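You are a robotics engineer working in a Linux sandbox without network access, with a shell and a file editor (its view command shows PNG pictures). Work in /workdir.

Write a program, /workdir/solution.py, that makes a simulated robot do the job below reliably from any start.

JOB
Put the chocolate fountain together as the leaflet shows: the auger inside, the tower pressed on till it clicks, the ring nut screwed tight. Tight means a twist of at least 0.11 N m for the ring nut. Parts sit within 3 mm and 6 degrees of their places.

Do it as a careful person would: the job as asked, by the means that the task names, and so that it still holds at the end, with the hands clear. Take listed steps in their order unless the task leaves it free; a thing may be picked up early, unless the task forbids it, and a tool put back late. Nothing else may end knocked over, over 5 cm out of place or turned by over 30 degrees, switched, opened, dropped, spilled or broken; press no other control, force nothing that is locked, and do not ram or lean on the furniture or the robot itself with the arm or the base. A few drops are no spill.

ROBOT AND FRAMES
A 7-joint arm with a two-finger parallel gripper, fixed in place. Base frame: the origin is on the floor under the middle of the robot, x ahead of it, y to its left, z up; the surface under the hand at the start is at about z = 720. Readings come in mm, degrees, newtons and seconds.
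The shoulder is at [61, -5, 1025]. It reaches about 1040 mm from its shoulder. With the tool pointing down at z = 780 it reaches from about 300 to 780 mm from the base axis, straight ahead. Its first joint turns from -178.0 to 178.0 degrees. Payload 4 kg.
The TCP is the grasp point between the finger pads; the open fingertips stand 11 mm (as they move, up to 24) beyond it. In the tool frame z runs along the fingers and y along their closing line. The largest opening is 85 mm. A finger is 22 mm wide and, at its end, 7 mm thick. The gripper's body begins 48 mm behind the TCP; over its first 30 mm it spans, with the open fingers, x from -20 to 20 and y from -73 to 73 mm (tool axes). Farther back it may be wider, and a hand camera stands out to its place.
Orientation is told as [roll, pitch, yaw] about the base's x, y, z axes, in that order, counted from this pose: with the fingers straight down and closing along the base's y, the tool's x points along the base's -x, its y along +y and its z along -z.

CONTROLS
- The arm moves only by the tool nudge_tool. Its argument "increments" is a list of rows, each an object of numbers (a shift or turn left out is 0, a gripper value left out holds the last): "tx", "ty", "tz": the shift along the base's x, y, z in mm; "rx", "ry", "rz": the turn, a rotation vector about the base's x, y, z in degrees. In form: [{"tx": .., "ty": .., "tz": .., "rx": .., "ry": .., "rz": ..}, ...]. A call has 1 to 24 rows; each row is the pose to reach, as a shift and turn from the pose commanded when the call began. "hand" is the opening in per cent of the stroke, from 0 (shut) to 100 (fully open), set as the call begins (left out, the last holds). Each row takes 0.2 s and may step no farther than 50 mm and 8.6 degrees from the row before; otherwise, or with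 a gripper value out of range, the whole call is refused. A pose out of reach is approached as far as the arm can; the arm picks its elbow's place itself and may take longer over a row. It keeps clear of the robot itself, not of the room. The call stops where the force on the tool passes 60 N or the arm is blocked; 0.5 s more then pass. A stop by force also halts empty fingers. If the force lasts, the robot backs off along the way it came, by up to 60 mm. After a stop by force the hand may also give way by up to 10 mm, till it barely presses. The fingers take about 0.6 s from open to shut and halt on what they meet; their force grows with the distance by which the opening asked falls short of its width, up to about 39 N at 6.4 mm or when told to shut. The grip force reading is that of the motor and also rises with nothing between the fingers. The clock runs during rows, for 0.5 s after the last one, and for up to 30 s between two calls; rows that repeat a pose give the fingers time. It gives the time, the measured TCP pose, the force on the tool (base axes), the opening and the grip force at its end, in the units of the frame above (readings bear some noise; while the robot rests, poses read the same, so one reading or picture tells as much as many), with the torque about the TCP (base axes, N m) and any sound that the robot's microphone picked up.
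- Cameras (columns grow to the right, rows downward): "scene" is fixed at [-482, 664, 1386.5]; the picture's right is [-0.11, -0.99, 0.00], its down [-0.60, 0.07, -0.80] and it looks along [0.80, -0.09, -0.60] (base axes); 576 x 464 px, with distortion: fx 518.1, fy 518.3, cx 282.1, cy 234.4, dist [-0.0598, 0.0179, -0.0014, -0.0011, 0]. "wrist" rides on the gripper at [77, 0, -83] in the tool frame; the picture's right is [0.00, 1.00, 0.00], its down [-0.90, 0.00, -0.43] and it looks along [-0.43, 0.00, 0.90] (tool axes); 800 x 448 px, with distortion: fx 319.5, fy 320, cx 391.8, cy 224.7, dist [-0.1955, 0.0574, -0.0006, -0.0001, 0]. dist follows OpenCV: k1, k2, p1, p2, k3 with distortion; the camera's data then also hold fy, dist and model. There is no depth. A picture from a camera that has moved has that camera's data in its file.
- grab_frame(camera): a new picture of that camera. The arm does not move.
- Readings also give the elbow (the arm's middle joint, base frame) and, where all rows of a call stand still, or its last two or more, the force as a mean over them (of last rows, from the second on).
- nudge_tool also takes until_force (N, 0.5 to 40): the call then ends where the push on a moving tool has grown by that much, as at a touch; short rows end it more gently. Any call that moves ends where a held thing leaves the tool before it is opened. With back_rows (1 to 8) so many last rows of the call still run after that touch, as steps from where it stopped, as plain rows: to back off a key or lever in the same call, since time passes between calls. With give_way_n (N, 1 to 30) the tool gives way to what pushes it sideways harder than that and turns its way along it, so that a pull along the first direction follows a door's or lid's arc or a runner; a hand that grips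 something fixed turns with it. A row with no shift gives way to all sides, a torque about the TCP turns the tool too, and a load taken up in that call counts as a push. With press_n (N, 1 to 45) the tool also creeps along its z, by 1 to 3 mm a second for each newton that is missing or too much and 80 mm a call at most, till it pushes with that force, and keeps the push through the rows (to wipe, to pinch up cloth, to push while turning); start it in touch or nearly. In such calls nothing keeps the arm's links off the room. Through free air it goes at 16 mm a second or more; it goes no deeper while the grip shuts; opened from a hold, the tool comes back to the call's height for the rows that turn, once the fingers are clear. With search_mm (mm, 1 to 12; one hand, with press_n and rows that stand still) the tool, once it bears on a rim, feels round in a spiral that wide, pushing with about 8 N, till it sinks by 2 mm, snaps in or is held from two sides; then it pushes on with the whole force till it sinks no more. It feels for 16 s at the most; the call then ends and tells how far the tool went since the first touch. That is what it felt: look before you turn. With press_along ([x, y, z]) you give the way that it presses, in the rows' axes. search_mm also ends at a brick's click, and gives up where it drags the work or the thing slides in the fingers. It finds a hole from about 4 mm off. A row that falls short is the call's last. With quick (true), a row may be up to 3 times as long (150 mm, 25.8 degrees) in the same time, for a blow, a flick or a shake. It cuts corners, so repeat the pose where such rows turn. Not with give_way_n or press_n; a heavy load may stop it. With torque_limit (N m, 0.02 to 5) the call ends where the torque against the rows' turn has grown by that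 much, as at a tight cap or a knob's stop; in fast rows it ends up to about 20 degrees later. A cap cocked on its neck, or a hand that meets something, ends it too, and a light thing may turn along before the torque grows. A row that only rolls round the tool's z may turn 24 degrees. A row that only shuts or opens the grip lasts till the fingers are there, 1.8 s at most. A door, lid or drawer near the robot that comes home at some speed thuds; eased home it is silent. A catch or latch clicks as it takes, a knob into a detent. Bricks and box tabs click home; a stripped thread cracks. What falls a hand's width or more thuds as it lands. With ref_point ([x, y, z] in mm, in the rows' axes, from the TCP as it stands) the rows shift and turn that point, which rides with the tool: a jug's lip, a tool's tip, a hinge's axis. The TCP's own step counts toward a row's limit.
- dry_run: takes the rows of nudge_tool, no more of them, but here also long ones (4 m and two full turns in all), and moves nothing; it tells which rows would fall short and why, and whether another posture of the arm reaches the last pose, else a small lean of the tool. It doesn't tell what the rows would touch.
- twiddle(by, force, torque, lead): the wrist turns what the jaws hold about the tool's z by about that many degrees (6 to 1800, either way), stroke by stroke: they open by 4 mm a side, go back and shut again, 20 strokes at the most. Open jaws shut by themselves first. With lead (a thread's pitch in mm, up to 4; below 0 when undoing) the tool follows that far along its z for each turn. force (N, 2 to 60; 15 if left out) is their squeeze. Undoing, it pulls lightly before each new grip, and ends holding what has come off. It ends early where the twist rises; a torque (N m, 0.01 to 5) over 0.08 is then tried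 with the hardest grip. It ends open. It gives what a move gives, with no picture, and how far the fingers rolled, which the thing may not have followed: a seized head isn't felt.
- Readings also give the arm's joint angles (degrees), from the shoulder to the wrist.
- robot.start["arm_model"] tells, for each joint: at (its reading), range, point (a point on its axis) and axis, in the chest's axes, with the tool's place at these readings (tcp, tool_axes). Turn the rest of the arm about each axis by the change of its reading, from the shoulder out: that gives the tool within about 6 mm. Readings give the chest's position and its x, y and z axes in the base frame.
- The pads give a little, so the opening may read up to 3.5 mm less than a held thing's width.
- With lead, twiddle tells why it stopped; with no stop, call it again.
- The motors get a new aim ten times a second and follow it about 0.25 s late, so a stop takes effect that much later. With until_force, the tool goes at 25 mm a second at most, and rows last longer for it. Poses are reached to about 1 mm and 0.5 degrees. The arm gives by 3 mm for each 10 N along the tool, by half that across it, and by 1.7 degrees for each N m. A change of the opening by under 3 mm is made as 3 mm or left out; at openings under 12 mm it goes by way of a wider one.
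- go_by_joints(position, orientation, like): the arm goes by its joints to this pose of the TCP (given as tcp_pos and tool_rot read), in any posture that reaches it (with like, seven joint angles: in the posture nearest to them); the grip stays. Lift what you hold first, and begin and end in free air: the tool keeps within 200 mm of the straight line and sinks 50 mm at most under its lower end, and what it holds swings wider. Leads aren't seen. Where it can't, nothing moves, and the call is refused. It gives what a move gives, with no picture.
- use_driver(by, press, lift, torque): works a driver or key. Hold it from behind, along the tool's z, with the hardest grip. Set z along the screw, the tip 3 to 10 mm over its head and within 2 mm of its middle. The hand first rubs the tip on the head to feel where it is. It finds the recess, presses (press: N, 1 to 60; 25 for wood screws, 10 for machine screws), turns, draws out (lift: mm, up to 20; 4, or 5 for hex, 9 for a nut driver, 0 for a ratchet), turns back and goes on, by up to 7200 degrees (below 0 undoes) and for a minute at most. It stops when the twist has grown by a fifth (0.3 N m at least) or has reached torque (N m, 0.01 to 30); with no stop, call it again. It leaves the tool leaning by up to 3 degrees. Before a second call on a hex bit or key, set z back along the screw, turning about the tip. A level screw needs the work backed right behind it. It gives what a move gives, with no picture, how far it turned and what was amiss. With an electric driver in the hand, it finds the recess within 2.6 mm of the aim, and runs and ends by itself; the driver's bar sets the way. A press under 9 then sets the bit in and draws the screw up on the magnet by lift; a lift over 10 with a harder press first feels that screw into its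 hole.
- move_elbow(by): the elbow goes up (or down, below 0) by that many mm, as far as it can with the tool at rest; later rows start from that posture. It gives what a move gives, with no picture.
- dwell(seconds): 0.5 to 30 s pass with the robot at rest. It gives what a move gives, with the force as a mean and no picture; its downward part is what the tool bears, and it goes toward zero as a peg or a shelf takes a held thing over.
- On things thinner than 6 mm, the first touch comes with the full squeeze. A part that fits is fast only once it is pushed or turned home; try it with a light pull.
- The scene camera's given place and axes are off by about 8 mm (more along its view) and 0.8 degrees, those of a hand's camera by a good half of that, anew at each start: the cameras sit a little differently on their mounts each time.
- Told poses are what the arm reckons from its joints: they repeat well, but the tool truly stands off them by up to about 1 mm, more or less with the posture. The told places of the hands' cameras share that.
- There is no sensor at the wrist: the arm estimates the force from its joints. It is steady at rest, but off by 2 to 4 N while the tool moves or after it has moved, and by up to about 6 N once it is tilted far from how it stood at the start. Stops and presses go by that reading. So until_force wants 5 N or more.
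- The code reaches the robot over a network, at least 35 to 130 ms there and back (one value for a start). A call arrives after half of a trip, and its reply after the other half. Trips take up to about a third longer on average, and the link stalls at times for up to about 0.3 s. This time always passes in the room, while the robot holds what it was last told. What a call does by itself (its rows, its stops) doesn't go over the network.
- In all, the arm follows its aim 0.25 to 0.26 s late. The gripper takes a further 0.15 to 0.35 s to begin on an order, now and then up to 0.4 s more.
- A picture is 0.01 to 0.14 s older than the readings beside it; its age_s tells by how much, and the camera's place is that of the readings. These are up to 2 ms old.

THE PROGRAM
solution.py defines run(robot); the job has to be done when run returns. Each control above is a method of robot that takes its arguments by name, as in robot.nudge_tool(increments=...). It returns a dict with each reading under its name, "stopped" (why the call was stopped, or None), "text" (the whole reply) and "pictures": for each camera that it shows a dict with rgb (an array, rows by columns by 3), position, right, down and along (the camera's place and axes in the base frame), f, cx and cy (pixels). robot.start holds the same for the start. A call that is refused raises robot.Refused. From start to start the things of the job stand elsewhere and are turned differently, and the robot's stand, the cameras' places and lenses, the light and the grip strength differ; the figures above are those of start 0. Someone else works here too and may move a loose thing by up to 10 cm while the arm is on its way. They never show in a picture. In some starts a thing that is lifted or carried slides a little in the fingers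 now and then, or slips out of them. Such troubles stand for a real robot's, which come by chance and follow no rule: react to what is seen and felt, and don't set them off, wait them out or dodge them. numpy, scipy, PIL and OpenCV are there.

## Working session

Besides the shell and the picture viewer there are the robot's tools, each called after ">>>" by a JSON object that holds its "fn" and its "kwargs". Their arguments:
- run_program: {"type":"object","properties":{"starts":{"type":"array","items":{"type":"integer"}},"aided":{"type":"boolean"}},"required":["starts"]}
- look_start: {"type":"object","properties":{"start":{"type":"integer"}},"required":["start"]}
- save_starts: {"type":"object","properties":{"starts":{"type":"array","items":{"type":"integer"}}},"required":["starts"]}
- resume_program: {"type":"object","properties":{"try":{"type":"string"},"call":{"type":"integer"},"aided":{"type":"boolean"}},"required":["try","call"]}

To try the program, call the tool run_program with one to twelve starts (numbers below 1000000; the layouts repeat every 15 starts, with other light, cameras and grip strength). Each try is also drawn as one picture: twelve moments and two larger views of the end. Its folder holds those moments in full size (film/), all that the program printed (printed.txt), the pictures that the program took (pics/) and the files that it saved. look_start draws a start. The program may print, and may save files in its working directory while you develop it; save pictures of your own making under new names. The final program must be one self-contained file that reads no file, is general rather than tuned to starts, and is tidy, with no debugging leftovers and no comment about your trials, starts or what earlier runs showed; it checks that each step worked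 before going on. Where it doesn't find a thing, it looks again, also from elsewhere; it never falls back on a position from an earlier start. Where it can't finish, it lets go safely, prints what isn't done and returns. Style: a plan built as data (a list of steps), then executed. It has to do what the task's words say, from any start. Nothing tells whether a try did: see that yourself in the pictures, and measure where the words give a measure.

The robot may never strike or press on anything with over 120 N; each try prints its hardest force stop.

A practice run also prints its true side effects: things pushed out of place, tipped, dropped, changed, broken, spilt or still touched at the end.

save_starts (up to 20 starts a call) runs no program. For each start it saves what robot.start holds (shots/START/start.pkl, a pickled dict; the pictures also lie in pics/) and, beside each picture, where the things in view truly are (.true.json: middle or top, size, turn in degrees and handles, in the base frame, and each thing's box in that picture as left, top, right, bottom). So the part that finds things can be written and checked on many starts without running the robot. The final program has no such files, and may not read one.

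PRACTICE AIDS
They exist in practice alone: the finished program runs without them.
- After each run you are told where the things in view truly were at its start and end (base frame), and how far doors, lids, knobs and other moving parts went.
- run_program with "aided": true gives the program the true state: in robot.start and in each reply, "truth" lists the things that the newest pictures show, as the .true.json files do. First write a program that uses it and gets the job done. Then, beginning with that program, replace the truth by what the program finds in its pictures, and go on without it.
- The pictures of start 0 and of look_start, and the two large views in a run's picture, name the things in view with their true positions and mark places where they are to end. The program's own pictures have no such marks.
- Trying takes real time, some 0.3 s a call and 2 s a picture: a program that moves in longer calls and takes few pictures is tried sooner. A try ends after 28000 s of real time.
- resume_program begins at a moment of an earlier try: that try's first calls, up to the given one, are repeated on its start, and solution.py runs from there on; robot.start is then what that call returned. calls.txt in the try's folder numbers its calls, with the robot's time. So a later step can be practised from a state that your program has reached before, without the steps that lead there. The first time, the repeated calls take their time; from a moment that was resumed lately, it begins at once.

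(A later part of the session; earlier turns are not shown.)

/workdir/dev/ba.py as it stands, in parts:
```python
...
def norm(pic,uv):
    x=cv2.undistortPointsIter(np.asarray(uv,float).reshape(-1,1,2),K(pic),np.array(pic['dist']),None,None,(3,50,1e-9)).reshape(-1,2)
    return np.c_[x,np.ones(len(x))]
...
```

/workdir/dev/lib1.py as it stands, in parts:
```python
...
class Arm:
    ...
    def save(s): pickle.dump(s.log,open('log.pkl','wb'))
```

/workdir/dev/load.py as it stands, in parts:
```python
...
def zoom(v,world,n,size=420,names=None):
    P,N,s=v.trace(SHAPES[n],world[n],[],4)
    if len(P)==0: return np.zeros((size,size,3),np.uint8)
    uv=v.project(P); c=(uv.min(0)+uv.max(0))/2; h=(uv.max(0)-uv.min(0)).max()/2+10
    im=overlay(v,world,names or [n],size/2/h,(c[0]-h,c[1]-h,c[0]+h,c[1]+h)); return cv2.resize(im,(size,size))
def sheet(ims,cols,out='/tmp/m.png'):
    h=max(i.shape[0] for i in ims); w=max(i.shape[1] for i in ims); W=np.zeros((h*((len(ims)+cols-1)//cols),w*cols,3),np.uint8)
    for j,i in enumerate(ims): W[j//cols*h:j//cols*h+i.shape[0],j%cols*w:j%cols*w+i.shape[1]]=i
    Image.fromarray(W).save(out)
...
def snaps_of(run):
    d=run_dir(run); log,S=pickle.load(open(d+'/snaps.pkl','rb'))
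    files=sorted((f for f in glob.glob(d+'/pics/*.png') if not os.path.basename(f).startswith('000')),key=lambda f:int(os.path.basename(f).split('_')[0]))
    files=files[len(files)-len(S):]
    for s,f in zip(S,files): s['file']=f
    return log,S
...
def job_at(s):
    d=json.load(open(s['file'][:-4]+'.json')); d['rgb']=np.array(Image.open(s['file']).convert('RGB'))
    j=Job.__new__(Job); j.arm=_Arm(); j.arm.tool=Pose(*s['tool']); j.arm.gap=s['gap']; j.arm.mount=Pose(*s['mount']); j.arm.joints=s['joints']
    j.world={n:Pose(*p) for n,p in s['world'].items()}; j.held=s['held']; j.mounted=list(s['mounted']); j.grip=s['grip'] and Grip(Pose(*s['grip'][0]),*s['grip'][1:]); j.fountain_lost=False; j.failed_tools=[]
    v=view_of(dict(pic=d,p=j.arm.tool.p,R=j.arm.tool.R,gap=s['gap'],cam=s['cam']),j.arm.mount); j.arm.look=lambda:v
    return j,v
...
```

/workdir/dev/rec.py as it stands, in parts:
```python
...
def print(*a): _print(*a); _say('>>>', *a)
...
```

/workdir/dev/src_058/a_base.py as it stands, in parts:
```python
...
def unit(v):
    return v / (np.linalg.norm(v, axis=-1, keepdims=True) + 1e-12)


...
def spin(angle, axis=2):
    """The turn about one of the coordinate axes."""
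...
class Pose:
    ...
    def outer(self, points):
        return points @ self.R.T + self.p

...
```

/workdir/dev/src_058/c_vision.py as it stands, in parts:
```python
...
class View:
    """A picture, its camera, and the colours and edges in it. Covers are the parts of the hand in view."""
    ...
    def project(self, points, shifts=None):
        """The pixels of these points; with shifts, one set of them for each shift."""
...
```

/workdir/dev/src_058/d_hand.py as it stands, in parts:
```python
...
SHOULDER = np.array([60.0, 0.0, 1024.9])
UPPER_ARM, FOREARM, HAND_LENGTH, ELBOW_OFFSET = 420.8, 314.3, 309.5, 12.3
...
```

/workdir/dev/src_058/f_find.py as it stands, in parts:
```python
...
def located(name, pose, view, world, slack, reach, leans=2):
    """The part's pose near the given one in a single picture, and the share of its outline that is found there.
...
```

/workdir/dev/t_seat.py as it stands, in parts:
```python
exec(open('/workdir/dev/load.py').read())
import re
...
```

```bash
cd /workdir && python3 - <<'EOF'
import json,glob,numpy as np,cv2
from PIL import Image
ds=sorted(glob.glob('runs/077_*'))
ims=[]
for d in ds:
    c=json.load(open(d+'/pics/000_scene.json')); im=np.array(Image.open(d+'/pics/000_scene.png').convert('RGB'))
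    cv2.putText(im,d[-4:],(5,25),0,.9,(255,255,0),2); ims.append(cv2.resize(im,(400,322))); print(d[-4:],c['position'],c['along'])
Image.fromarray(np.vstack([np.hstack(ims[i:i+4]) for i in (0,4,8)])).save('/tmp/m.png')
EOF
```

```text
3012 [143.7, 692.9, 1577.6] [0.445, -0.4038, -0.7993]
3013 [482.9, -178.9, 1561.0] [-0.175, 0.6079, -0.7745]
3014 [187.6, 754.5, 1554.0] [0.3407, -0.5292, -0.7771]
3015 [562.3, -82.6, 1481.5] [-0.3421, 0.6399, -0.6881]
3016 [76.6, -418.5, 1409.1] [0.456, 0.6344, -0.6242]
3017 [-20.5, 1052.5, 2207.2] [0.293, -0.5251, -0.799]
3018 [681.4, -494.7, 2060.1] [-0.2425, 0.633, -0.7352]
3019 [402.1, -394.2, 1629.7] [0.1632, 0.5235, -0.8362]
3020 [-25.8, 748.2, 1354.9] [0.5708, -0.5985, -0.5622]
3021 [-379.4, 788.5, 1408.0] [0.7089, -0.3481, -0.6135]
3022 [-430.1, 539.4, 1358.6] [0.8179, -0.018, -0.5751]
3023 [-91.5, -1088.5, 1828.8] [0.3007, 0.7437, -0.5971]
```

View /tmp/m.png

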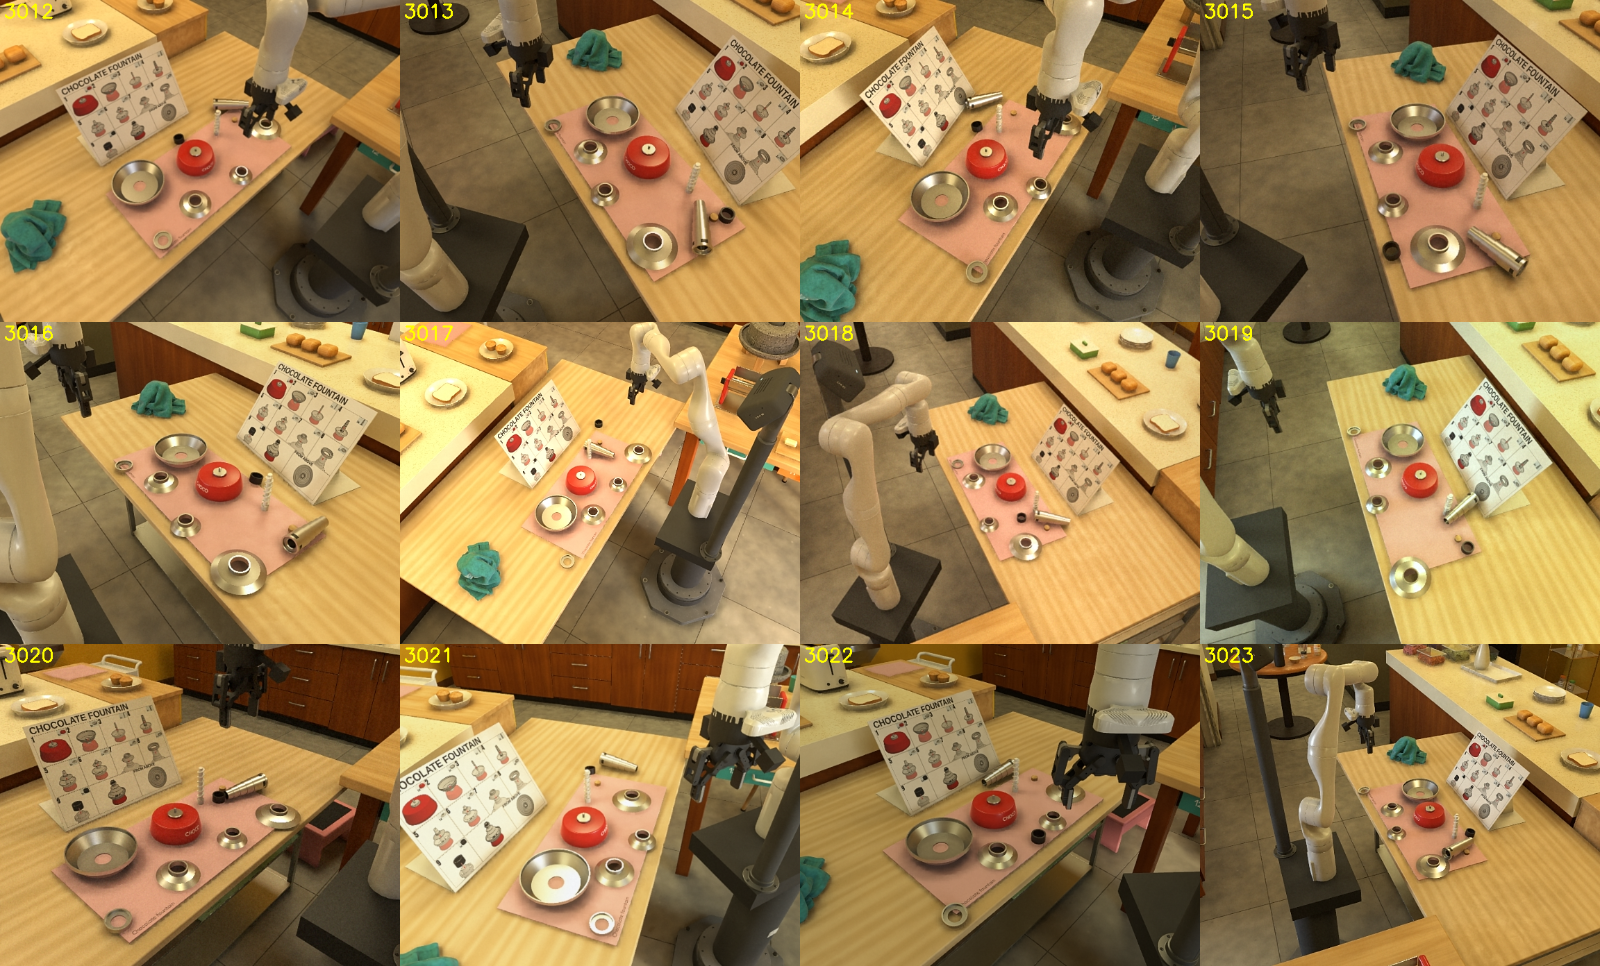

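```bash
cd /workdir && python3 - <<'EOF'
exec(open('/workdir/dev/load.py').read())
# scene pictures that show the mast's head
out=[]
for d in sorted(glob.glob('runs/0[5-7]*')+glob.glob('shots/*')):
    f=d+'/pics/000_scene.json'
    if not os.path.exists(f): continue
    c=json.load(open(f)); c['rgb']=np.array(Image.open(f[:-5]+'.png').convert('RGB')); v=View(c)
    uv=v.project(np.array([[-80,180,1500.],[-80,180,1400]]))
    z=(np.array([-80,180,1500.])-c['position'])@c['along']
    if z>0 and (uv>10).all() and (uv<[566,454]).all() and not any(np.allclose(o[1].camera.p,v.camera.p,atol=30) for o in out): out.append((d,v,c['rgb'],uv))
print([(o[0],o[1].camera.p.round()) for o in out])
ims=[]
for d,v,rgb,uv in out[:8]:
    k=2.0; c=uv[0]; M=np.array([[k,0,200-k*c[0]],[0,k,170-k*c[1]]]); im=cv2.warpAffine(rgb,M,(400,480))
    for z in range(1300,1701,100):
        u=(v.project(np.array([[-80,180,z*1.]]))@M[:,:2].T+M[:,2])[0]; cv2.circle(im,tuple(u.astype(int)),3,(255,0,0),-1); cv2.putText(im,str(z),tuple(u.astype(int)),0,.4,(255,255,0))
    ims.append(im)
sheet(ims,4); pickle.dump([o[0] for o in out],open('/tmp/mast.pkl','wb'))
def ray(d,px):
    c=json.load(open(f'runs/077_start{d}/pics/000_scene.json')); K=np.array([[c['f'],0,c['cx']],[0,c['fy'],c['cy']],[0,0,1]])
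    x,y=cv2.undistortPoints(np.array([[px]],float),K,np.array(c['dist']))[0,0]; return np.array(c['position']),unit(x*np.array(c['right'])+y*np.array(c['down'])+c['along'])
def tri(L):
    A=sum(np.eye(3)-np.outer(d,d) for o,d in L); b=sum((np.eye(3)-np.outer(d,d))@o for o,d in L); p=np.linalg.solve(A,b); return p.round(),[round(float(np.linalg.norm(np.cross(p-o,d)))) for o,d in L]
print('foot',tri([ray(3018,(128,330)),ray(3017,(446,331)),ray(3013,(66,310)),ray(3015,(26,336))]))
print('head',tri([ray(3018,(55,68)),ray(3017,(533,105))]))
EOF
```

```text
[('runs/058_start86', array([-888.,  884., 1992.])), ('runs/077_start3017', array([ -20., 1052., 2207.])), ('runs/077_start3018', array([ 681., -495., 2060.])), ('runs/077_start3023', array([  -92., -1088.,  1829.]))]
foot (array([-39., 169., 751.]), [27, 12, 5, 20])
head (array([  -6.,  175., 1540.]), [19, 19])
```

View /tmp/m.png

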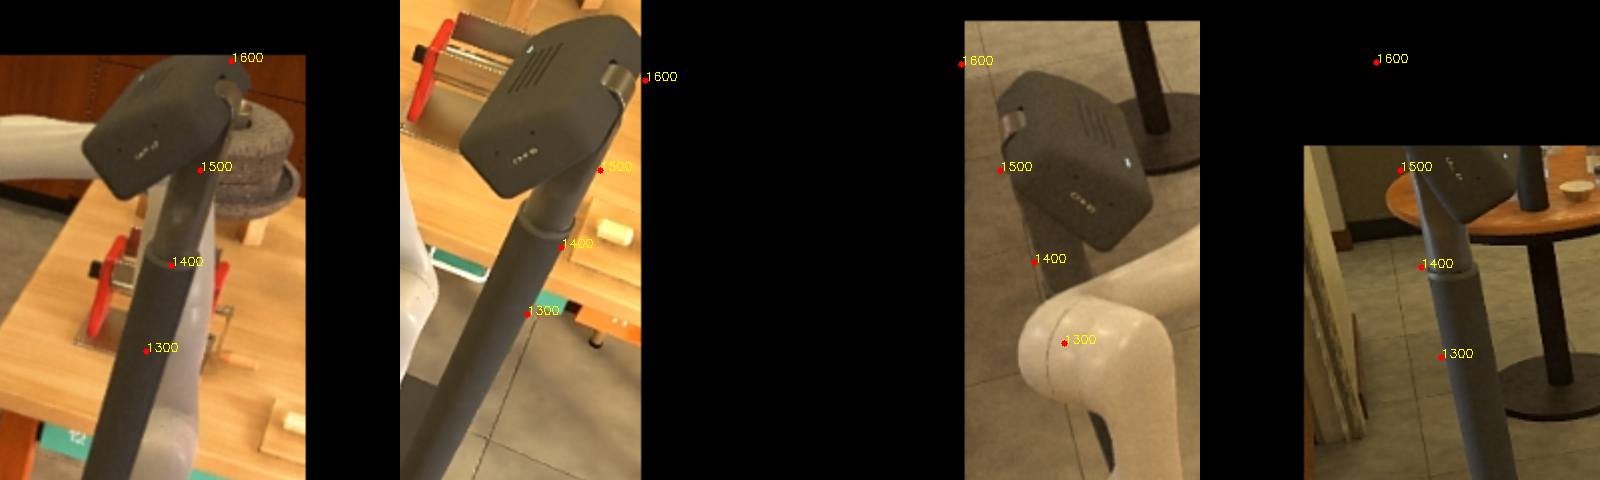

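```bash
cd /workdir && cat > dev/t_mast.py <<'EOF'
exec(open('/workdir/dev/load.py').read())
D=pickle.load(open('/tmp/mast.pkl','rb'))
def ray(i,crop):
    c=json.load(open(D[i]+'/pics/000_scene.json')); c['rgb']=np.zeros((464,576,3),np.uint8); uv0=View(c).project(np.array([[-80,180,1500.]]))[0]
    px=(np.array(crop)-[200,170])/2+uv0; K=np.array([[c['f'],0,c['cx']],[0,c['fy'],c['cy']],[0,0,1]])
    x,y=cv2.undistortPoints(np.array([[px]],float),K,np.array(c['dist']))[0,0]; return np.array(c['position']),unit(x*np.array(c['right'])+y*np.array(c['down'])+c['along'])
def tri(L):
    A=sum(np.eye(3)-np.outer(d,d) for o,d in L); b=sum((np.eye(3)-np.outer(d,d))@o for o,d in L); p=np.linalg.solve(A,b); return p.round(),[round(float(np.linalg.norm(np.cross(p-o,d)))) for o,d in L]
print('collar',tri([ray(0,(172,255)),ray(1,(147,222)),ray(3,(250,272))]))
print('left low',tri([ray(0,(125,198)),ray(1,(105,197))]),'left front',tri([ray(0,(83,147)),ray(1,(60,150))]))
print('right low',tri([ray(2,(305,250)),ray(3,(265,222))]),'right front',tri([ray(2,(352,205)),ray(3,(315,188))]))
def arm(q):
    upper=spin(q[0])@spin(q[1],1); fore=upper@spin(-q[2])@spin(q[3],1); e=SHOULDER+upper@[0,-ELBOW_OFFSET,UPPER_ARM]
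    return np.vstack([np.linspace(SHOULDER,e,15),np.linspace(e,e+fore@[0,ELBOW_OFFSET,FOREARM],15)])
def dist(q):
    P=arm(np.array(q,float)); return round(np.hypot(*(P[:,:2]-[-55,178]).T).min()),round(np.linalg.norm(P-[10,178,1520],axis=1).min())
ok=[];
for d in sorted(glob.glob('/workdir/runs/0[5-7]*/snaps.pkl')):
    log,S=pickle.load(open(d,'rb')); q=None
    for i,(n,kw,r) in enumerate(log):
        if isinstance(r,str): print('refused',d[14:27],i,np.round(q).tolist(),dist(q),'->',np.round(kw['like']).tolist(),dist(kw['like']))
        elif 'joint angles' in r:
            q=r['joint angles']
            if 'block' in str(r['stopped']): print('BLOCKED',d[14:27],q,dist(q))
            else: ok.append((*dist(q),d[14:27],i,n,q))
for k in (0,1):
    seen=set()
    for o in sorted(ok,key=lambda o:o[k]):
        if o[2] not in seen and len(seen)<9: seen.add(o[2]); print(o)
    print()
EOF
python3 dev/t_mast.py
```

```text
collar (array([ -57.,  160., 1399.]), [5, 6, 3])
left low (array([ -15.,  200., 1445.]), [5, 5]) left front (array([  37.,  219., 1484.]), [13, 13])
right low (array([ -21.,  211., 1421.]), [12, 12]) right front (array([  32.,  234., 1455.]), [1, 1])
refused 052_start66/s 192 [40.0, 21.0, 0.0, 95.0, 5.0, 53.0, -22.0] (212, 220) -> [111.0, 23.0, 0.0, 94.0, 15.0, 69.0, -117.0] (55, 110)
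refused 052_start66/s 205 [90.0, 26.0, -30.0, 94.0, 27.0, 73.0, -129.0] (107, 133) -> [91.0, 14.0, -15.0, 108.0, 14.0, 56.0, -66.0] (90, 126)
refused 052_start69/s 189 [35.0, 28.0, 0.0, 84.0, 3.0, 57.0, -16.0] (212, 261) -> [103.0, 24.0, 0.0, 92.0, 16.0, 68.0, -110.0] (83, 113)
refused 052_start69/s 202 [94.0, 25.0, -13.0, 92.0, 21.0, 69.0, -115.0] (107, 124) -> [88.0, 15.0, -7.0, 105.0, 9.0, 55.0, -52.0] (121, 129)
refused 053_start66/s 13 [40.0, 21.0, 0.0, 95.0, 5.0, 53.0, -22.0] (212, 220) -> [111.0, 23.0, 0.0, 93.0, 15.0, 70.0, -116.0] (56, 110)
refused 053_start66/s 26 [90.0, 26.0, -30.0, 92.0, 27.0, 74.0, -128.0] (109, 134) -> [91.0, 14.0, -15.0, 107.0, 14.0, 58.0, -65.0] (91, 126)
refused 055_start72/s 762 [57.0, 39.0, -3.0, 107.0, 114.0, 51.0, -146.0] (198, 270) -> [46.0, 33.0, -1.0, 114.0, 38.0, 5.0, -63.0] (208, 262)
refused 055_start72/s 772 [35.0, 35.0, -18.0, 113.0, 73.0, 12.0, -95.0] (212, 300) -> [36.0, 27.0, 0.0, 121.0, -39.0, -41.0, 20.0] (212, 256)
refused 055_start74/s 160 [39.0, 8.0, -1.0, 107.0, 9.0, 57.0, -44.0] (212, 199) -> [-28.0, -10.0, 0.0, 133.0, 6.0, 43.0, -21.0] (162, 176)
refused 057_start72/s 118 [52.0, 43.0, -2.0, 97.0, 112.0, 45.0, -138.0] (203, 305) -> [45.0, 35.0, -1.0, 109.0, 35.0, 2.0, -57.0] (209, 273)
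refused 057_start72/s 128 [38.0, 36.0, -12.0, 109.0, 83.0, 6.0, -103.0] (212, 297) -> [39.0, 27.0, 0.0, 122.0, -43.0, -42.0, 23.0] (212, 247)
refused 061_start1012 237 [64.0, 37.0, -2.0, 84.0, -124.0, -72.0, 64.0] (188, 239) -> [70.0, 45.0, -1.0, 63.0, -37.0, 13.0, -18.0] (173, 272)
refused 072_start2014 206 [12.0, 40.0, -1.0, 100.0, 41.0, 40.0, 76.0] (212, 378) -> [-25.0, 40.0, 0.0, 129.0, 59.0, -62.0, -10.0] (212, 438)
refused 072_start2017 182 [63.0, 37.0, -3.0, 84.0, -124.0, -72.0, 64.0] (188, 239) -> [70.0, 45.0, -1.0, 62.0, -38.0, 13.0, -18.0] (174, 273)
refused 074_start2016 9 [92.0, 10.0, 2.0, 140.0, 104.0, 34.0, -139.0] (118, 147) -> [112.0, 36.0, 0.0, 128.0, 85.0, 65.0, -162.0] (49, 167)
refused 076_start2016 6 [87.0, 24.0, 0.0, 100.0, 40.0, 66.0, -49.0] (137, 133) -> [104.0, 18.0, 0.0, 119.0, 68.0, 57.0, -127.0] (76, 112)
refused 076_start2016 15 [89.0, 19.0, -18.0, 119.0, 72.0, 62.0, -130.0] (97, 123) -> [104.0, 23.0, 0.0, 122.0, 73.0, 54.0, -136.0] (78, 110)
BLOCKED 078_start3018 [86.5, 8.9, -0.9, 88.9, 0.7, 82.1, 89.8] (132, 116)
refused 079_start3021 301 [72.0, 40.0, 1.0, 62.0, 14.0, 83.0, -108.0] (171, 238) -> [104.0, 21.0, 0.0, 121.0, 72.0, 54.0, -132.0] (79, 109)
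BLOCKED 079_start3021 [96.8, 26.9, 5.6, 102.4, 51.1, 61.8, -123.1] (105, 127)
(45, 446, '051_start56/s', 5, 'nudge_tool', [112.2, 77.9, -2.2, 69.9, -113.6, -98.6, 148.0])
(49, 313, '052_start66/s', 159, 'go_by_joints', [111.5, 56.7, 0.6, 43.4, 20.9, 46.9, -79.0])
(50, 310, '072_start2016', 332, 'go_by_joints', [111.3, 56.3, 0.3, 44.0, 20.6, 46.8, -79.0])
(50, 309, '079_start3021', 345, 'go_by_joints', [111.3, 56.2, 0.3, 44.5, 21.4, 46.4, -79.3])
(52, 445, '061_start1005', 194, 'go_by_joints', [110.3, 77.8, 3.2, 8.6, 20.3, 51.4, -55.7])
(72, 322, '054_start67/s', 41, 'go_by_joints', [104.9, 58.0, 2.2, 41.5, 17.3, 45.8, -70.1])
(74, 255, '074_start2016', 37, 'go_by_joints', [104.6, 48.8, 2.2, 61.1, 48.8, 112.2, -126.5])
(77, 387, '052_start69/s', 243, 'go_by_joints', [103.4, 67.5, -4.6, 12.4, 14.5, 71.3, -41.4])
(86, 386, '061_start1011', 31, 'go_by_joints', [100.6, 67.2, 1.4, 39.5, 22.5, 83.0, -24.5])

(94, 108, '079_start3021', 0, 'start', [88.7, 11.4, -16.6, 90.7, 3.3, 78.3, 74.2])
(95, 112, '072_start2021', 0, 'start', [85.0, 12.3, -22.5, 91.8, 4.8, 76.9, 71.9])
(128, 112, '078_start3018', 0, 'start', [87.5, 8.1, -1.4, 89.4, 0.3, 82.6, 91.1])
(110, 116, '076_start2016', 9, 'nudge_tool', [95.7, 21.7, 3.6, 107.2, 49.7, 61.3, -77.0])
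(112, 119, '052_start66/s', 200, 'nudge_tool', [93.7, 22.5, -3.9, 94.6, 14.5, 65.6, -99.3])
(115, 119, '058_start84/s', 0, 'start', [93.2, 17.7, 0.0, 93.9, 0.0, 68.4, 86.8])
(107, 119, '072_start2010', 0, 'start', [93.2, 21.5, -11.0, 87.0, 4.2, 71.9, 75.2])
(107, 120, '052_start69/s', 198, 'nudge_tool', [96.2, 24.3, 0.3, 91.7, 14.3, 66.7, -100.0])
(112, 120, '053_start66/s', 21, 'nudge_tool', [93.9, 22.8, -3.7, 93.7, 14.9, 66.5, -99.2])
```

```bash
cd /workdir; python3 - <<'EOF'
exec(open('/workdir/dev/load.py').read())
log,S=snaps_of('079_start3021'); ims=[]
for k in (75,78,81):
    j,v=job_at(S[k]); n='ring nut'; pose,sh=located(n,j.world[n],v,j.world,(2,2,1.5,0,0,0),5,leans=0)
    print(k,sh,pose.p-j.world['base'].p,S[k]['truth'][n]['centre'],S[k]['truth'][n]['tilt'],j.world['base'].p)
    ims.append(zoom(v,{**j.world,n:pose},n,400))
sheet(ims,3)
import re
sh=[]
for d in sorted(glob.glob('/workdir/runs/072_*')):
    log,S=snaps_of(os.path.basename(d)); r=[]
    for k,s in enumerate(S):
        if abs(s['gap']-30)<1.5 and 'ring nut' in s['mounted'] and s['tool'][0][2]<975 and abs(s['joints'][6])>100:
            j,v=job_at(s); r.append(round(float(located(n,j.world[n],v,j.world,(2,2,1.5,0,0,0),5,leans=0)[1]),2))
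    print(d[-4:],r)
EOF
```

```text
75 0.34337001182455584 [ -1.73   0.78 192.34] [315.0, 507.0, 928.0] 7 [323.88 491.29 726.71]
78 0.5715514060496355 [ -1.07   0.93 188.65] [322.0, 492.0, 926.0] 0 [323.84 491.74 726.62]
81 0.5619552936021768 [ -1.18   0.75 186.34] [322.0, 492.0, 924.0] 0 [324.18 491.71 726.88]
2010 [0.65, 0.68, 0.71, 0.69, 0.7, 0.7]
2011 [0.63, 0.64, 0.63, 0.66, 0.69, 0.71]
2012 [0.83, 0.8, 0.82, 0.81, 0.86, 0.87, 0.85]
2013 [0.79, 0.81, 0.78, 0.81, 0.79]
2014 [0.78, 0.77, 0.8, 0.81, 0.8]
2015 [0.75, 0.77, 0.81, 0.8, 0.8, 0.81]
2016 [0.63, 0.64, 0.68, 0.68, 0.7]
2017 [0.84, 0.78, 0.79, 0.82, 0.83, 0.83]
2018 [0.78, 0.79, 0.8, 0.8, 0.81]
2019 [0.36, 0.72, 0.69, 0.74, 0.76, 0.77]
2020 [0.75, 0.73, 0.75, 0.78, 0.74, 0.74]
2021 [0.83, 0.84, 0.81, 0.8, 0.84, 0.86]
```

View /tmp/m.png

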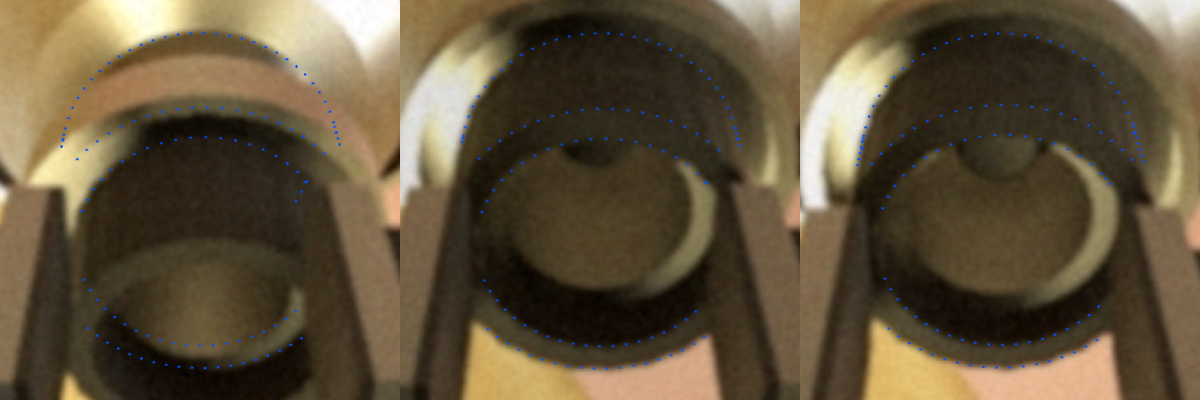

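```bash
cd /workdir && sed -n '104,175p' dev/src/g_grips.py; grep -n "joints_for" dev/src/*.py | cut -c1-150; cat dev/t_plan.py | head -50
```

```text
def backed_off(tool, by=BACK_OFF):
    return tool.shifted(-by * tool.axis)


def strain(joints):
    """How near the arm is to its limits, or to postures in which it can't move the tool finely."""
    _, _, _, elbow, roll, bend, twist = np.abs(joints)
    return (0.5 * max(25 - elbow, 0) + 0.4 * max(25 - bend, 0) + 0.3 * max(bend - 100, 0) + 0.3 * max(elbow - 130, 0)
            + 0.05 * roll + 0.3 * max(roll - 90, 0) + 0.01 * twist + 0.2 * max(twist - 150, 0))


def hold_cost(name, grip, tool, lift, world, least_room=2.0):
    """What speaks against taking or leaving a part so, and moving it straight by lift; None if it can't be."""
    path = [(tool, grip.width), (tool, grip.opening), (backed_off(tool, 25), grip.opening),
            (backed_off(tool), grip.opening)] + [(tool.shifted(share * lift), grip.width) for share in (0.3, 0.6, 1)]
    postures = [joints_for(pose) for pose, _ in (path[0], path[3], path[-1])]
    if any(joints is None for joints in postures) or np.ptp(postures, axis=0).max() > 70:
        return None
    tips = tool.outer(hand_points(round(grip.width)))
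    if tips[:, 2].min() < TABLE_Z + 0.7 or distance_of(tips, {"board": world["board"]}) < 0.7:
        return None
    room = 12.0
    for pose, gap in path:
        room = min(room, distance_of(pose.outer(hand_points(round(gap))), world, [name, "board"], cap=room))
        if room < least_room:
            return None
    return grip.cost + 0.4 * (12 - room) ** 2 + max(map(strain, postures)) + 25 * abs(tool.R[2, 1])


def holds(name, pose, grips, lift, world, step=10, least_room=2.0):
    """The ways in which the hand can be on the part at this pose, the best first."""
    found = []
    for grip, heading in product(grips, range(0, 360, step)):
        tool = pose @ Pose(R=spin(heading)) @ grip.tool
        cost = hold_cost(name, grip, tool, lift, world, least_room) if tool.axis[2] < -0.1 else None
        if cost is not None:
            found.append(Hold(grip, tool, cost))
    return sorted(found, key=cost_of)
dev/src/d_hand.py:51:def joints_for(tool, roll_near=None):
dev/src/d_hand.py:117:        if joints_for(lifted) is not None:
dev/src/d_hand.py:142:            way = [posture] + [stop and joints_for(stop, posture[4]) for stop in stops]
dev/src/d_hand.py:147:    ends = [joints_for(goal)]
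dev/src/d_hand.py:152:    other = joints_for(goal, ends[0][4] + 180)
dev/src/d_hand.py:174:        if joints_for(tool) is not None:
dev/src/g_grips.py:121:    postures = [joints_for(pose) for pose, _ in (path[0], path[3], path[-1])]
dev/src/h_job.py:540:        return sorted(ways, key=lambda way: way.cost + 0.02 * np.abs(joints_for(way.tool) - self.arm.joints).max())
dev/src/h_job.py:626:            in_reach = joints_for(self.tips_on_axis(hand_turn(out, lean), height + 3, gap)) is not None
exec(open('/workdir/dev/load.py').read())
ALL={k:{n:Pose(*p) for n,p in w.items()} for k,w in pickle.load(open('/workdir/dev/worlds/all.pkl','rb')).items()}
class Dry(Job):
    def __init__(s,w): s.world=dict(w); s.mounted=[]; s.held=None; s.grip=None; s.out=[]
    def take(s,name,hold):
        J=joints_for(hold.tool); s.out.append(f"{name[:3]}:{hold.cost:.0f}/{angle_between(hold.grip.tool.axis,-UP):.0f}"); p=s.world.pop(name); s.held=name; s.grip=replace(hold.grip,tool=p.inverse()@hold.tool)
    def put_down(s,tool): s.out.append('SHIFT'); s.world[s.held]=tool@s.grip.tool.inverse(); s.held=None
    def dry(s):
        try:
            s.make_room()
            for name in PLACES:
                grips=s.fitting_grips(name,s.world)
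                if not grips: raise Trouble('no seat '+name)
                if not s.picks(name,grips,s.world): s.shift(name,s.world)
                s.take(name,s.picks(name,grips,s.world)[0]); s.held=None; s.count_as_mounted(name)
        except Trouble as t: s.out.append('FAIL '+str(t))
        return ' '.join(s.out)
if __name__=='__main__' and len(sys.argv)==1:
    for k in sorted(ALL):
        t=time.time(); print(k,Dry(ALL[k]).dry(),'%.0fs'%(time.time()-t),flush=True)
```

```bash
cd /workdir && cp dev/final_077.py solution.py && wc -l solution.py dev/src/*.py && cat dev/mk.sh && cat dev/t_mast.py && cat dev/t_plan.py
```

```text
  1985 solution.py
   114 dev/src/a_base.py
   226 dev/src/b_shapes.py
   200 dev/src/c_vision.py
   175 dev/src/d_hand.py
    93 dev/src/e_arm.py
   234 dev/src/f_find.py
   143 dev/src/g_grips.py
   800 dev/src/h_job.py
  3970 total
cd /workdir; if [ "$1" = final ]; then cat dev/src/*.py > solution.py; else cat dev/src/*.py dev/rec.py > solution.py; fi; python3 -m py_compile solution.py && wc -l solution.py
exec(open('/workdir/dev/load.py').read())
D=pickle.load(open('/tmp/mast.pkl','rb'))
def ray(i,crop):
    c=json.load(open(D[i]+'/pics/000_scene.json')); c['rgb']=np.zeros((464,576,3),np.uint8); uv0=View(c).project(np.array([[-80,180,1500.]]))[0]
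    px=(np.array(crop)-[200,170])/2+uv0; K=np.array([[c['f'],0,c['cx']],[0,c['fy'],c['cy']],[0,0,1]])
    x,y=cv2.undistortPoints(np.array([[px]],float),K,np.array(c['dist']))[0,0]; return np.array(c['position']),unit(x*np.array(c['right'])+y*np.array(c['down'])+c['along'])
def tri(L):
    A=sum(np.eye(3)-np.outer(d,d) for o,d in L); b=sum((np.eye(3)-np.outer(d,d))@o for o,d in L); p=np.linalg.solve(A,b); return p.round(),[round(float(np.linalg.norm(np.cross(p-o,d)))) for o,d in L]
print('collar',tri([ray(0,(172,255)),ray(1,(147,222)),ray(3,(250,272))]))
print('left low',tri([ray(0,(125,198)),ray(1,(105,197))]),'left front',tri([ray(0,(83,147)),ray(1,(60,150))]))
print('right low',tri([ray(2,(305,250)),ray(3,(265,222))]),'right front',tri([ray(2,(352,205)),ray(3,(315,188))]))
def arm(q):
    upper=spin(q[0])@spin(q[1],1); fore=upper@spin(-q[2])@spin(q[3],1); e=SHOULDER+upper@[0,-ELBOW_OFFSET,UPPER_ARM]
    return np.vstack([np.linspace(SHOULDER,e,15),np.linspace(e,e+fore@[0,ELBOW_OFFSET,FOREARM],15)])
def dist(q):
    P=arm(np.array(q,float)); return round(np.hypot(*(P[:,:2]-[-55,178]).T).min()),round(np.linalg.norm(P-[10,178,1520],axis=1).min())
ok=[];
for d in sorted(glob.glob('/workdir/runs/0[5-7]*/snaps.pkl')):
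    log,S=pickle.load(open(d,'rb')); q=None
    for i,(n,kw,r) in enumerate(log):
        if isinstance(r,str): print('refused',d[14:27],i,np.round(q).tolist(),dist(q),'->',np.round(kw['like']).tolist(),dist(kw['like']))
        elif 'joint angles' in r:
            q=r['joint angles']
            if 'block' in str(r['stopped']): print('BLOCKED',d[14:27],q,dist(q))
            else: ok.append((*dist(q),d[14:27],i,n,q))
for k in (0,1):
    seen=set()
    for o in sorted(ok,key=lambda o:o[k]):
        if o[2] not in seen and len(seen)<9: seen.add(o[2]); print(o)
    print()
exec(open('/workdir/dev/load.py').read())
ALL={k:{n:Pose(*p) for n,p in w.items()} for k,w in pickle.load(open('/workdir/dev/worlds/all.pkl','rb')).items()}
class Dry(Job):
    def __init__(s,w): s.world=dict(w); s.mounted=[]; s.held=None; s.grip=None; s.out=[]
    def take(s,name,hold):
        J=joints_for(hold.tool); s.out.append(f"{name[:3]}:{hold.cost:.0f}/{angle_between(hold.grip.tool.axis,-UP):.0f}"); p=s.world.pop(name); s.held=name; s.grip=replace(hold.grip,tool=p.inverse()@hold.tool)
    def put_down(s,tool): s.out.append('SHIFT'); s.world[s.held]=tool@s.grip.tool.inverse(); s.held=None
    def dry(s):
        try:
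            s.make_room()
            for name in PLACES:
                grips=s.fitting_grips(name,s.world)
                if not grips: raise Trouble('no seat '+name)
                if not s.picks(name,grips,s.world): s.shift(name,s.world)
                s.take(name,s.picks(name,grips,s.world)[0]); s.held=None; s.count_as_mounted(name)
        except Trouble as t: s.out.append('FAIL '+str(t))
        return ' '.join(s.out)
if __name__=='__main__' and len(sys.argv)==1:
    for k in sorted(ALL):
        t=time.time(); print(k,Dry(ALL[k]).dry(),'%.0fs'%(time.time()-t),flush=True)
```

```bash
cd /workdir && cat dev/src/d_hand.py
```

```text
# ---------------------------------------------------------------- the robot's shape and joints

SHOULDER = np.array([60.0, 0.0, 1024.9])
UPPER_ARM, FOREARM, HAND_LENGTH, ELBOW_OFFSET = 420.8, 314.3, 309.5, 12.3
JOINT_LOW = np.array([-170, -120, -170, 6, -170, -113, -171])
JOINT_HIGH = np.array([170, 120, 170, 141, 170, 113, 171])
TOOL_DOWN = np.diag([-1.0, 1.0, -1.0])
LENS = Pose([77, 0, -83], spin(-25.5, 1))
OPEN = 85.0


def fingertip(gap):
    """How far the fingertips stand beyond the TCP."""
    return 11 + 0.93 * (np.sqrt(57.15 ** 2 - (gap / 2 - 4.9) ** 2) - 43.04)


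@lru_cache(None)
def fingers(gap, margin=0.0):
    """The two pads and then their links, in the tool frame."""
    tip, inner = fingertip(gap), gap / 2

    def slice_of(side, half_width, y0, y1, z):
        return face(-half_width - margin, half_width + margin, side * (y0 - margin / 2), side * (y1 + margin), z)

    pieces = [((11, inner, inner + 7, tip + margin), (11, inner, inner + 7, tip - 38), 3.5),
              ((8, inner + 7, inner + 12, tip - 9), (9, inner + 7, inner + 16, tip - 38), 5),
              ((12, inner + 1, inner + 17, tip - 38), (14, inner + 1, inner + 32, tip - 50), 7),
              ((19.5, inner + 1, inner + 13, tip - 42), (19.5, 6, 25, -78), 7),
              ((14, inner + 12, inner + 32, tip - 50), (14, 30, 56 + 0.2 * gap, -92), 10)]
    return [Block(slice_of(side, *near), slice_of(side, *far), spacing=spacing)
            for near, far, spacing in pieces for side in (-1, 1)]


PALM = Block(face(-21, 21, -36, 36, -47), face(-34, 34, -43, 43, -92))
HAND_BODY = [Block(face(-20, 20, -36, 36, -62), face(-34, 34, -43, 43, -92), spacing=9),
             Block(face(-38, 38, -40, 40, -92), face(-44, 44, -44, 44, -140), spacing=14),
             Block(LENS.outer(np.array(face(-22, 22, -22, 22, 2))), LENS.outer(np.array(face(-22, 22, -22, 22, -32))),
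                   spacing=7),
             Block(face(-64, 100, -15, 15, -100), face(-64, 100, -15, 15, -135), spacing=14),
             Block(face(-46, 90, -48, 48, -135), face(-46, 90, -48, 48, -178), spacing=20),
             Block(face(-46, 46, -46, 46, -178), face(-48, 48, -55, 55, -355), spacing=28)]


@lru_cache(None)
def hand_points(gap):
    return np.vstack([block.skin for block in fingers(gap) + HAND_BODY])


def joints_for(tool, roll_near=None):
    """The joint angles that reach a tool pose with the elbow up, or None.

    The wrist can bend either way. Which it does follows from the forearm's roll, which may be wished near an angle.
    """
    wrist = tool.at(-HAND_LENGTH) - SHOULDER
    cosine = (wrist @ wrist - UPPER_ARM ** 2 - FOREARM ** 2) / (2 * UPPER_ARM * FOREARM)
    if abs(cosine) > 1:
        return None
    elbow, heading = np.degrees(np.arccos(cosine)), bearing(wrist)
    lift = bearing([wrist[2], np.hypot(*wrist[:2])]) - bearing([UPPER_ARM + FOREARM * cosine,
                                                                FOREARM * np.sqrt(1 - cosine ** 2)])
    rest = (spin(heading) @ spin(lift + elbow, 1)).T @ tool.R @ spin(180)
    roll = -bearing(rest[:, 2])
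    if abs(roll) > 125 if roll_near is None else abs(wrapped(roll - roll_near)) > 90:
        roll = wrapped(roll + 180)
    rest = spin(roll) @ rest
    bend = bearing([rest[2, 2], rest[0, 2]])
    joints = np.array([heading, lift, 0, elbow, roll, bend, -bearing((spin(-bend, 1) @ rest)[:, 0])])
    return joints if ((JOINT_LOW <= joints) & (joints <= JOINT_HIGH)).all() else None


def tool_at(joints):
    upper = spin(joints[0]) @ spin(joints[1], 1)
    fore = upper @ spin(-joints[2]) @ spin(joints[3], 1)
    hand = fore @ spin(-joints[4]) @ spin(joints[5], 1) @ spin(180 - joints[6])
    return Pose(SHOULDER + upper @ [0, -ELBOW_OFFSET, UPPER_ARM] + fore @ [0, ELBOW_OFFSET, FOREARM]
                + HAND_LENGTH * hand[:, 2], hand)


def postures_between(start, end, step):
    """Even steps from one posture to another, the last one included, in which no joint turns by more than step."""
    return np.linspace(start, end, int(np.abs(end - start).max() / step) + 2)[1:]


def hand_turn(heading, lean):
    """The tool's axes with its camera toward heading and its fingers leaning that way from straight down."""
    return spin(heading) @ spin(-lean, 1) @ spin(180, 0)


def distance_of(points, world, without=(), cap=40.0):
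    """The least distance between the points and the world's bodies."""
    least = cap
    for shape, pose in bodies_of(world, without):
        offsets = points - pose.outer(shape.middle)
        near = np.einsum("pd,pd->p", offsets, offsets) < (shape.reach + max(least, 0)) ** 2
        if near.any():
            least = min(least, float(shape.distance(pose.inner(points[near])).min()))
    return least


def clearance(tool, gap, world, load=None, without=()):
    """The room left round the hand and its load, which is a part's name and its pose in the tool frame."""
    points = hand_points(round(gap))
    if load:
        points = np.vstack([points, load[1].outer(SHAPES[load[0]].skin)])
    points = tool.outer(points)
    column = np.hypot(*(points[points[:, 2] < SHOULDER[2]] - SHOULDER)[:, :2].T).min(initial=999) - 110
    return min(distance_of(points, world, without), points[:, 2].min() - TABLE_Z, column)


def raised(tool, rise):
    """The tool that much higher, and drawn in as far as the arm's reach asks; or None."""
    inward = unit((SHOULDER - tool.p) * [1, 1, 0])
    for pull in range(0, int(1.5 * rise) + 1, 10):
        lifted = tool.shifted(rise * UP + pull * inward)
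        if joints_for(lifted) is not None:
            return lifted
    return None


def route(joints, goal, gap, world, load=None):
    """Joint postures that lead to the goal clear of everything, by way of raised ones where needed; or None.

    A load is kept low, most of all at the goal. As a last resort the arm rears up from the shoulder halfway.
    """
    def room(posture):
        return clearance(tool_at(posture), gap, world, load)

    def free(postures, margin):
        for a, b in zip(postures, postures[1:]):
            count = int(np.abs(b - a).max() / 3 + np.linalg.norm(tool_at(a).p - tool_at(b).p) / 15) + 2
            if any(room(a + (b - a) * share) <= margin for share in np.linspace(0, 1, count)):
                return False
        return True

    def ways_up(posture):
        tool, margin, ways = tool_at(posture), min(room(posture) - 3, 10), {0: [posture]}
        for rise, back in product((15, 40, 80, 130, 190, 260), (0, 50, 100)):
            stops = [tool.shifted(-back * tool.axis)] if back else []
            stops.append(raised((stops or [tool])[0], rise))
            way = [posture] + [stop and joints_for(stop, posture[4]) for stop in stops]
            if rise not in ways and all(stop is not None for stop in way) and free(way, margin):
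                ways[rise] = way
        return ways.items()

    ends = [joints_for(goal)]
    if ends[0] is None:
        return None
    if free([joints] + ends, 25):
        return ends
    other = joints_for(goal, ends[0][4] + 180)
    if other is not None and ends[0][5] * joints[5] < 0 and abs(other[4]) < 125 and abs(other[6]) < 155:
        ends.append(other)
    pairs = product(ways_up(joints), [way for end in ends for way in ways_up(end)])
    pairs = sorted(pairs, key=lambda pair: pair[0][0] + pair[1][0] * (3 if load else 1))
    for margin, ((_, up), (_, down)) in product((12, 8) if load else (25, 15, 8), pairs):
        if free([up[-1], down[-1]], margin):
            return up[1:] + down[::-1]
    for rear, ((_, up), (_, down)) in product((15, 30), pairs):
        halfway = (up[-1] + down[-1]) / 2 - rear * np.eye(7)[1]
        if free([up[-1], halfway, down[-1]], 12):
            return up[1:] + [halfway] + down[::-1]
    return None


def viewpoints(target, distance, heading, lean=12):
    """Tool poses in reach that have the target in the free part of the wrist picture, the wished-for one first."""
    sight = LENS.p + distance * spin(-12.5, 1)[:, 2]
    choices = product((0, 20, -20, 45, -45, 80, -80, 120, -120), (0, 8, -8, 16, 25), (0, 10, 20, 30))
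    for aside, forward, outward in sorted(choices, key=lambda c: abs(c[0]) / 3 + abs(c[1]) + c[2]):
        axes = turn(outward * unit(np.cross(target - SHOULDER, UP))) @ hand_turn(heading + aside, lean + forward)
        tool = Pose(target - axes @ sight, axes)
        if joints_for(tool) is not None:
            yield tool
```

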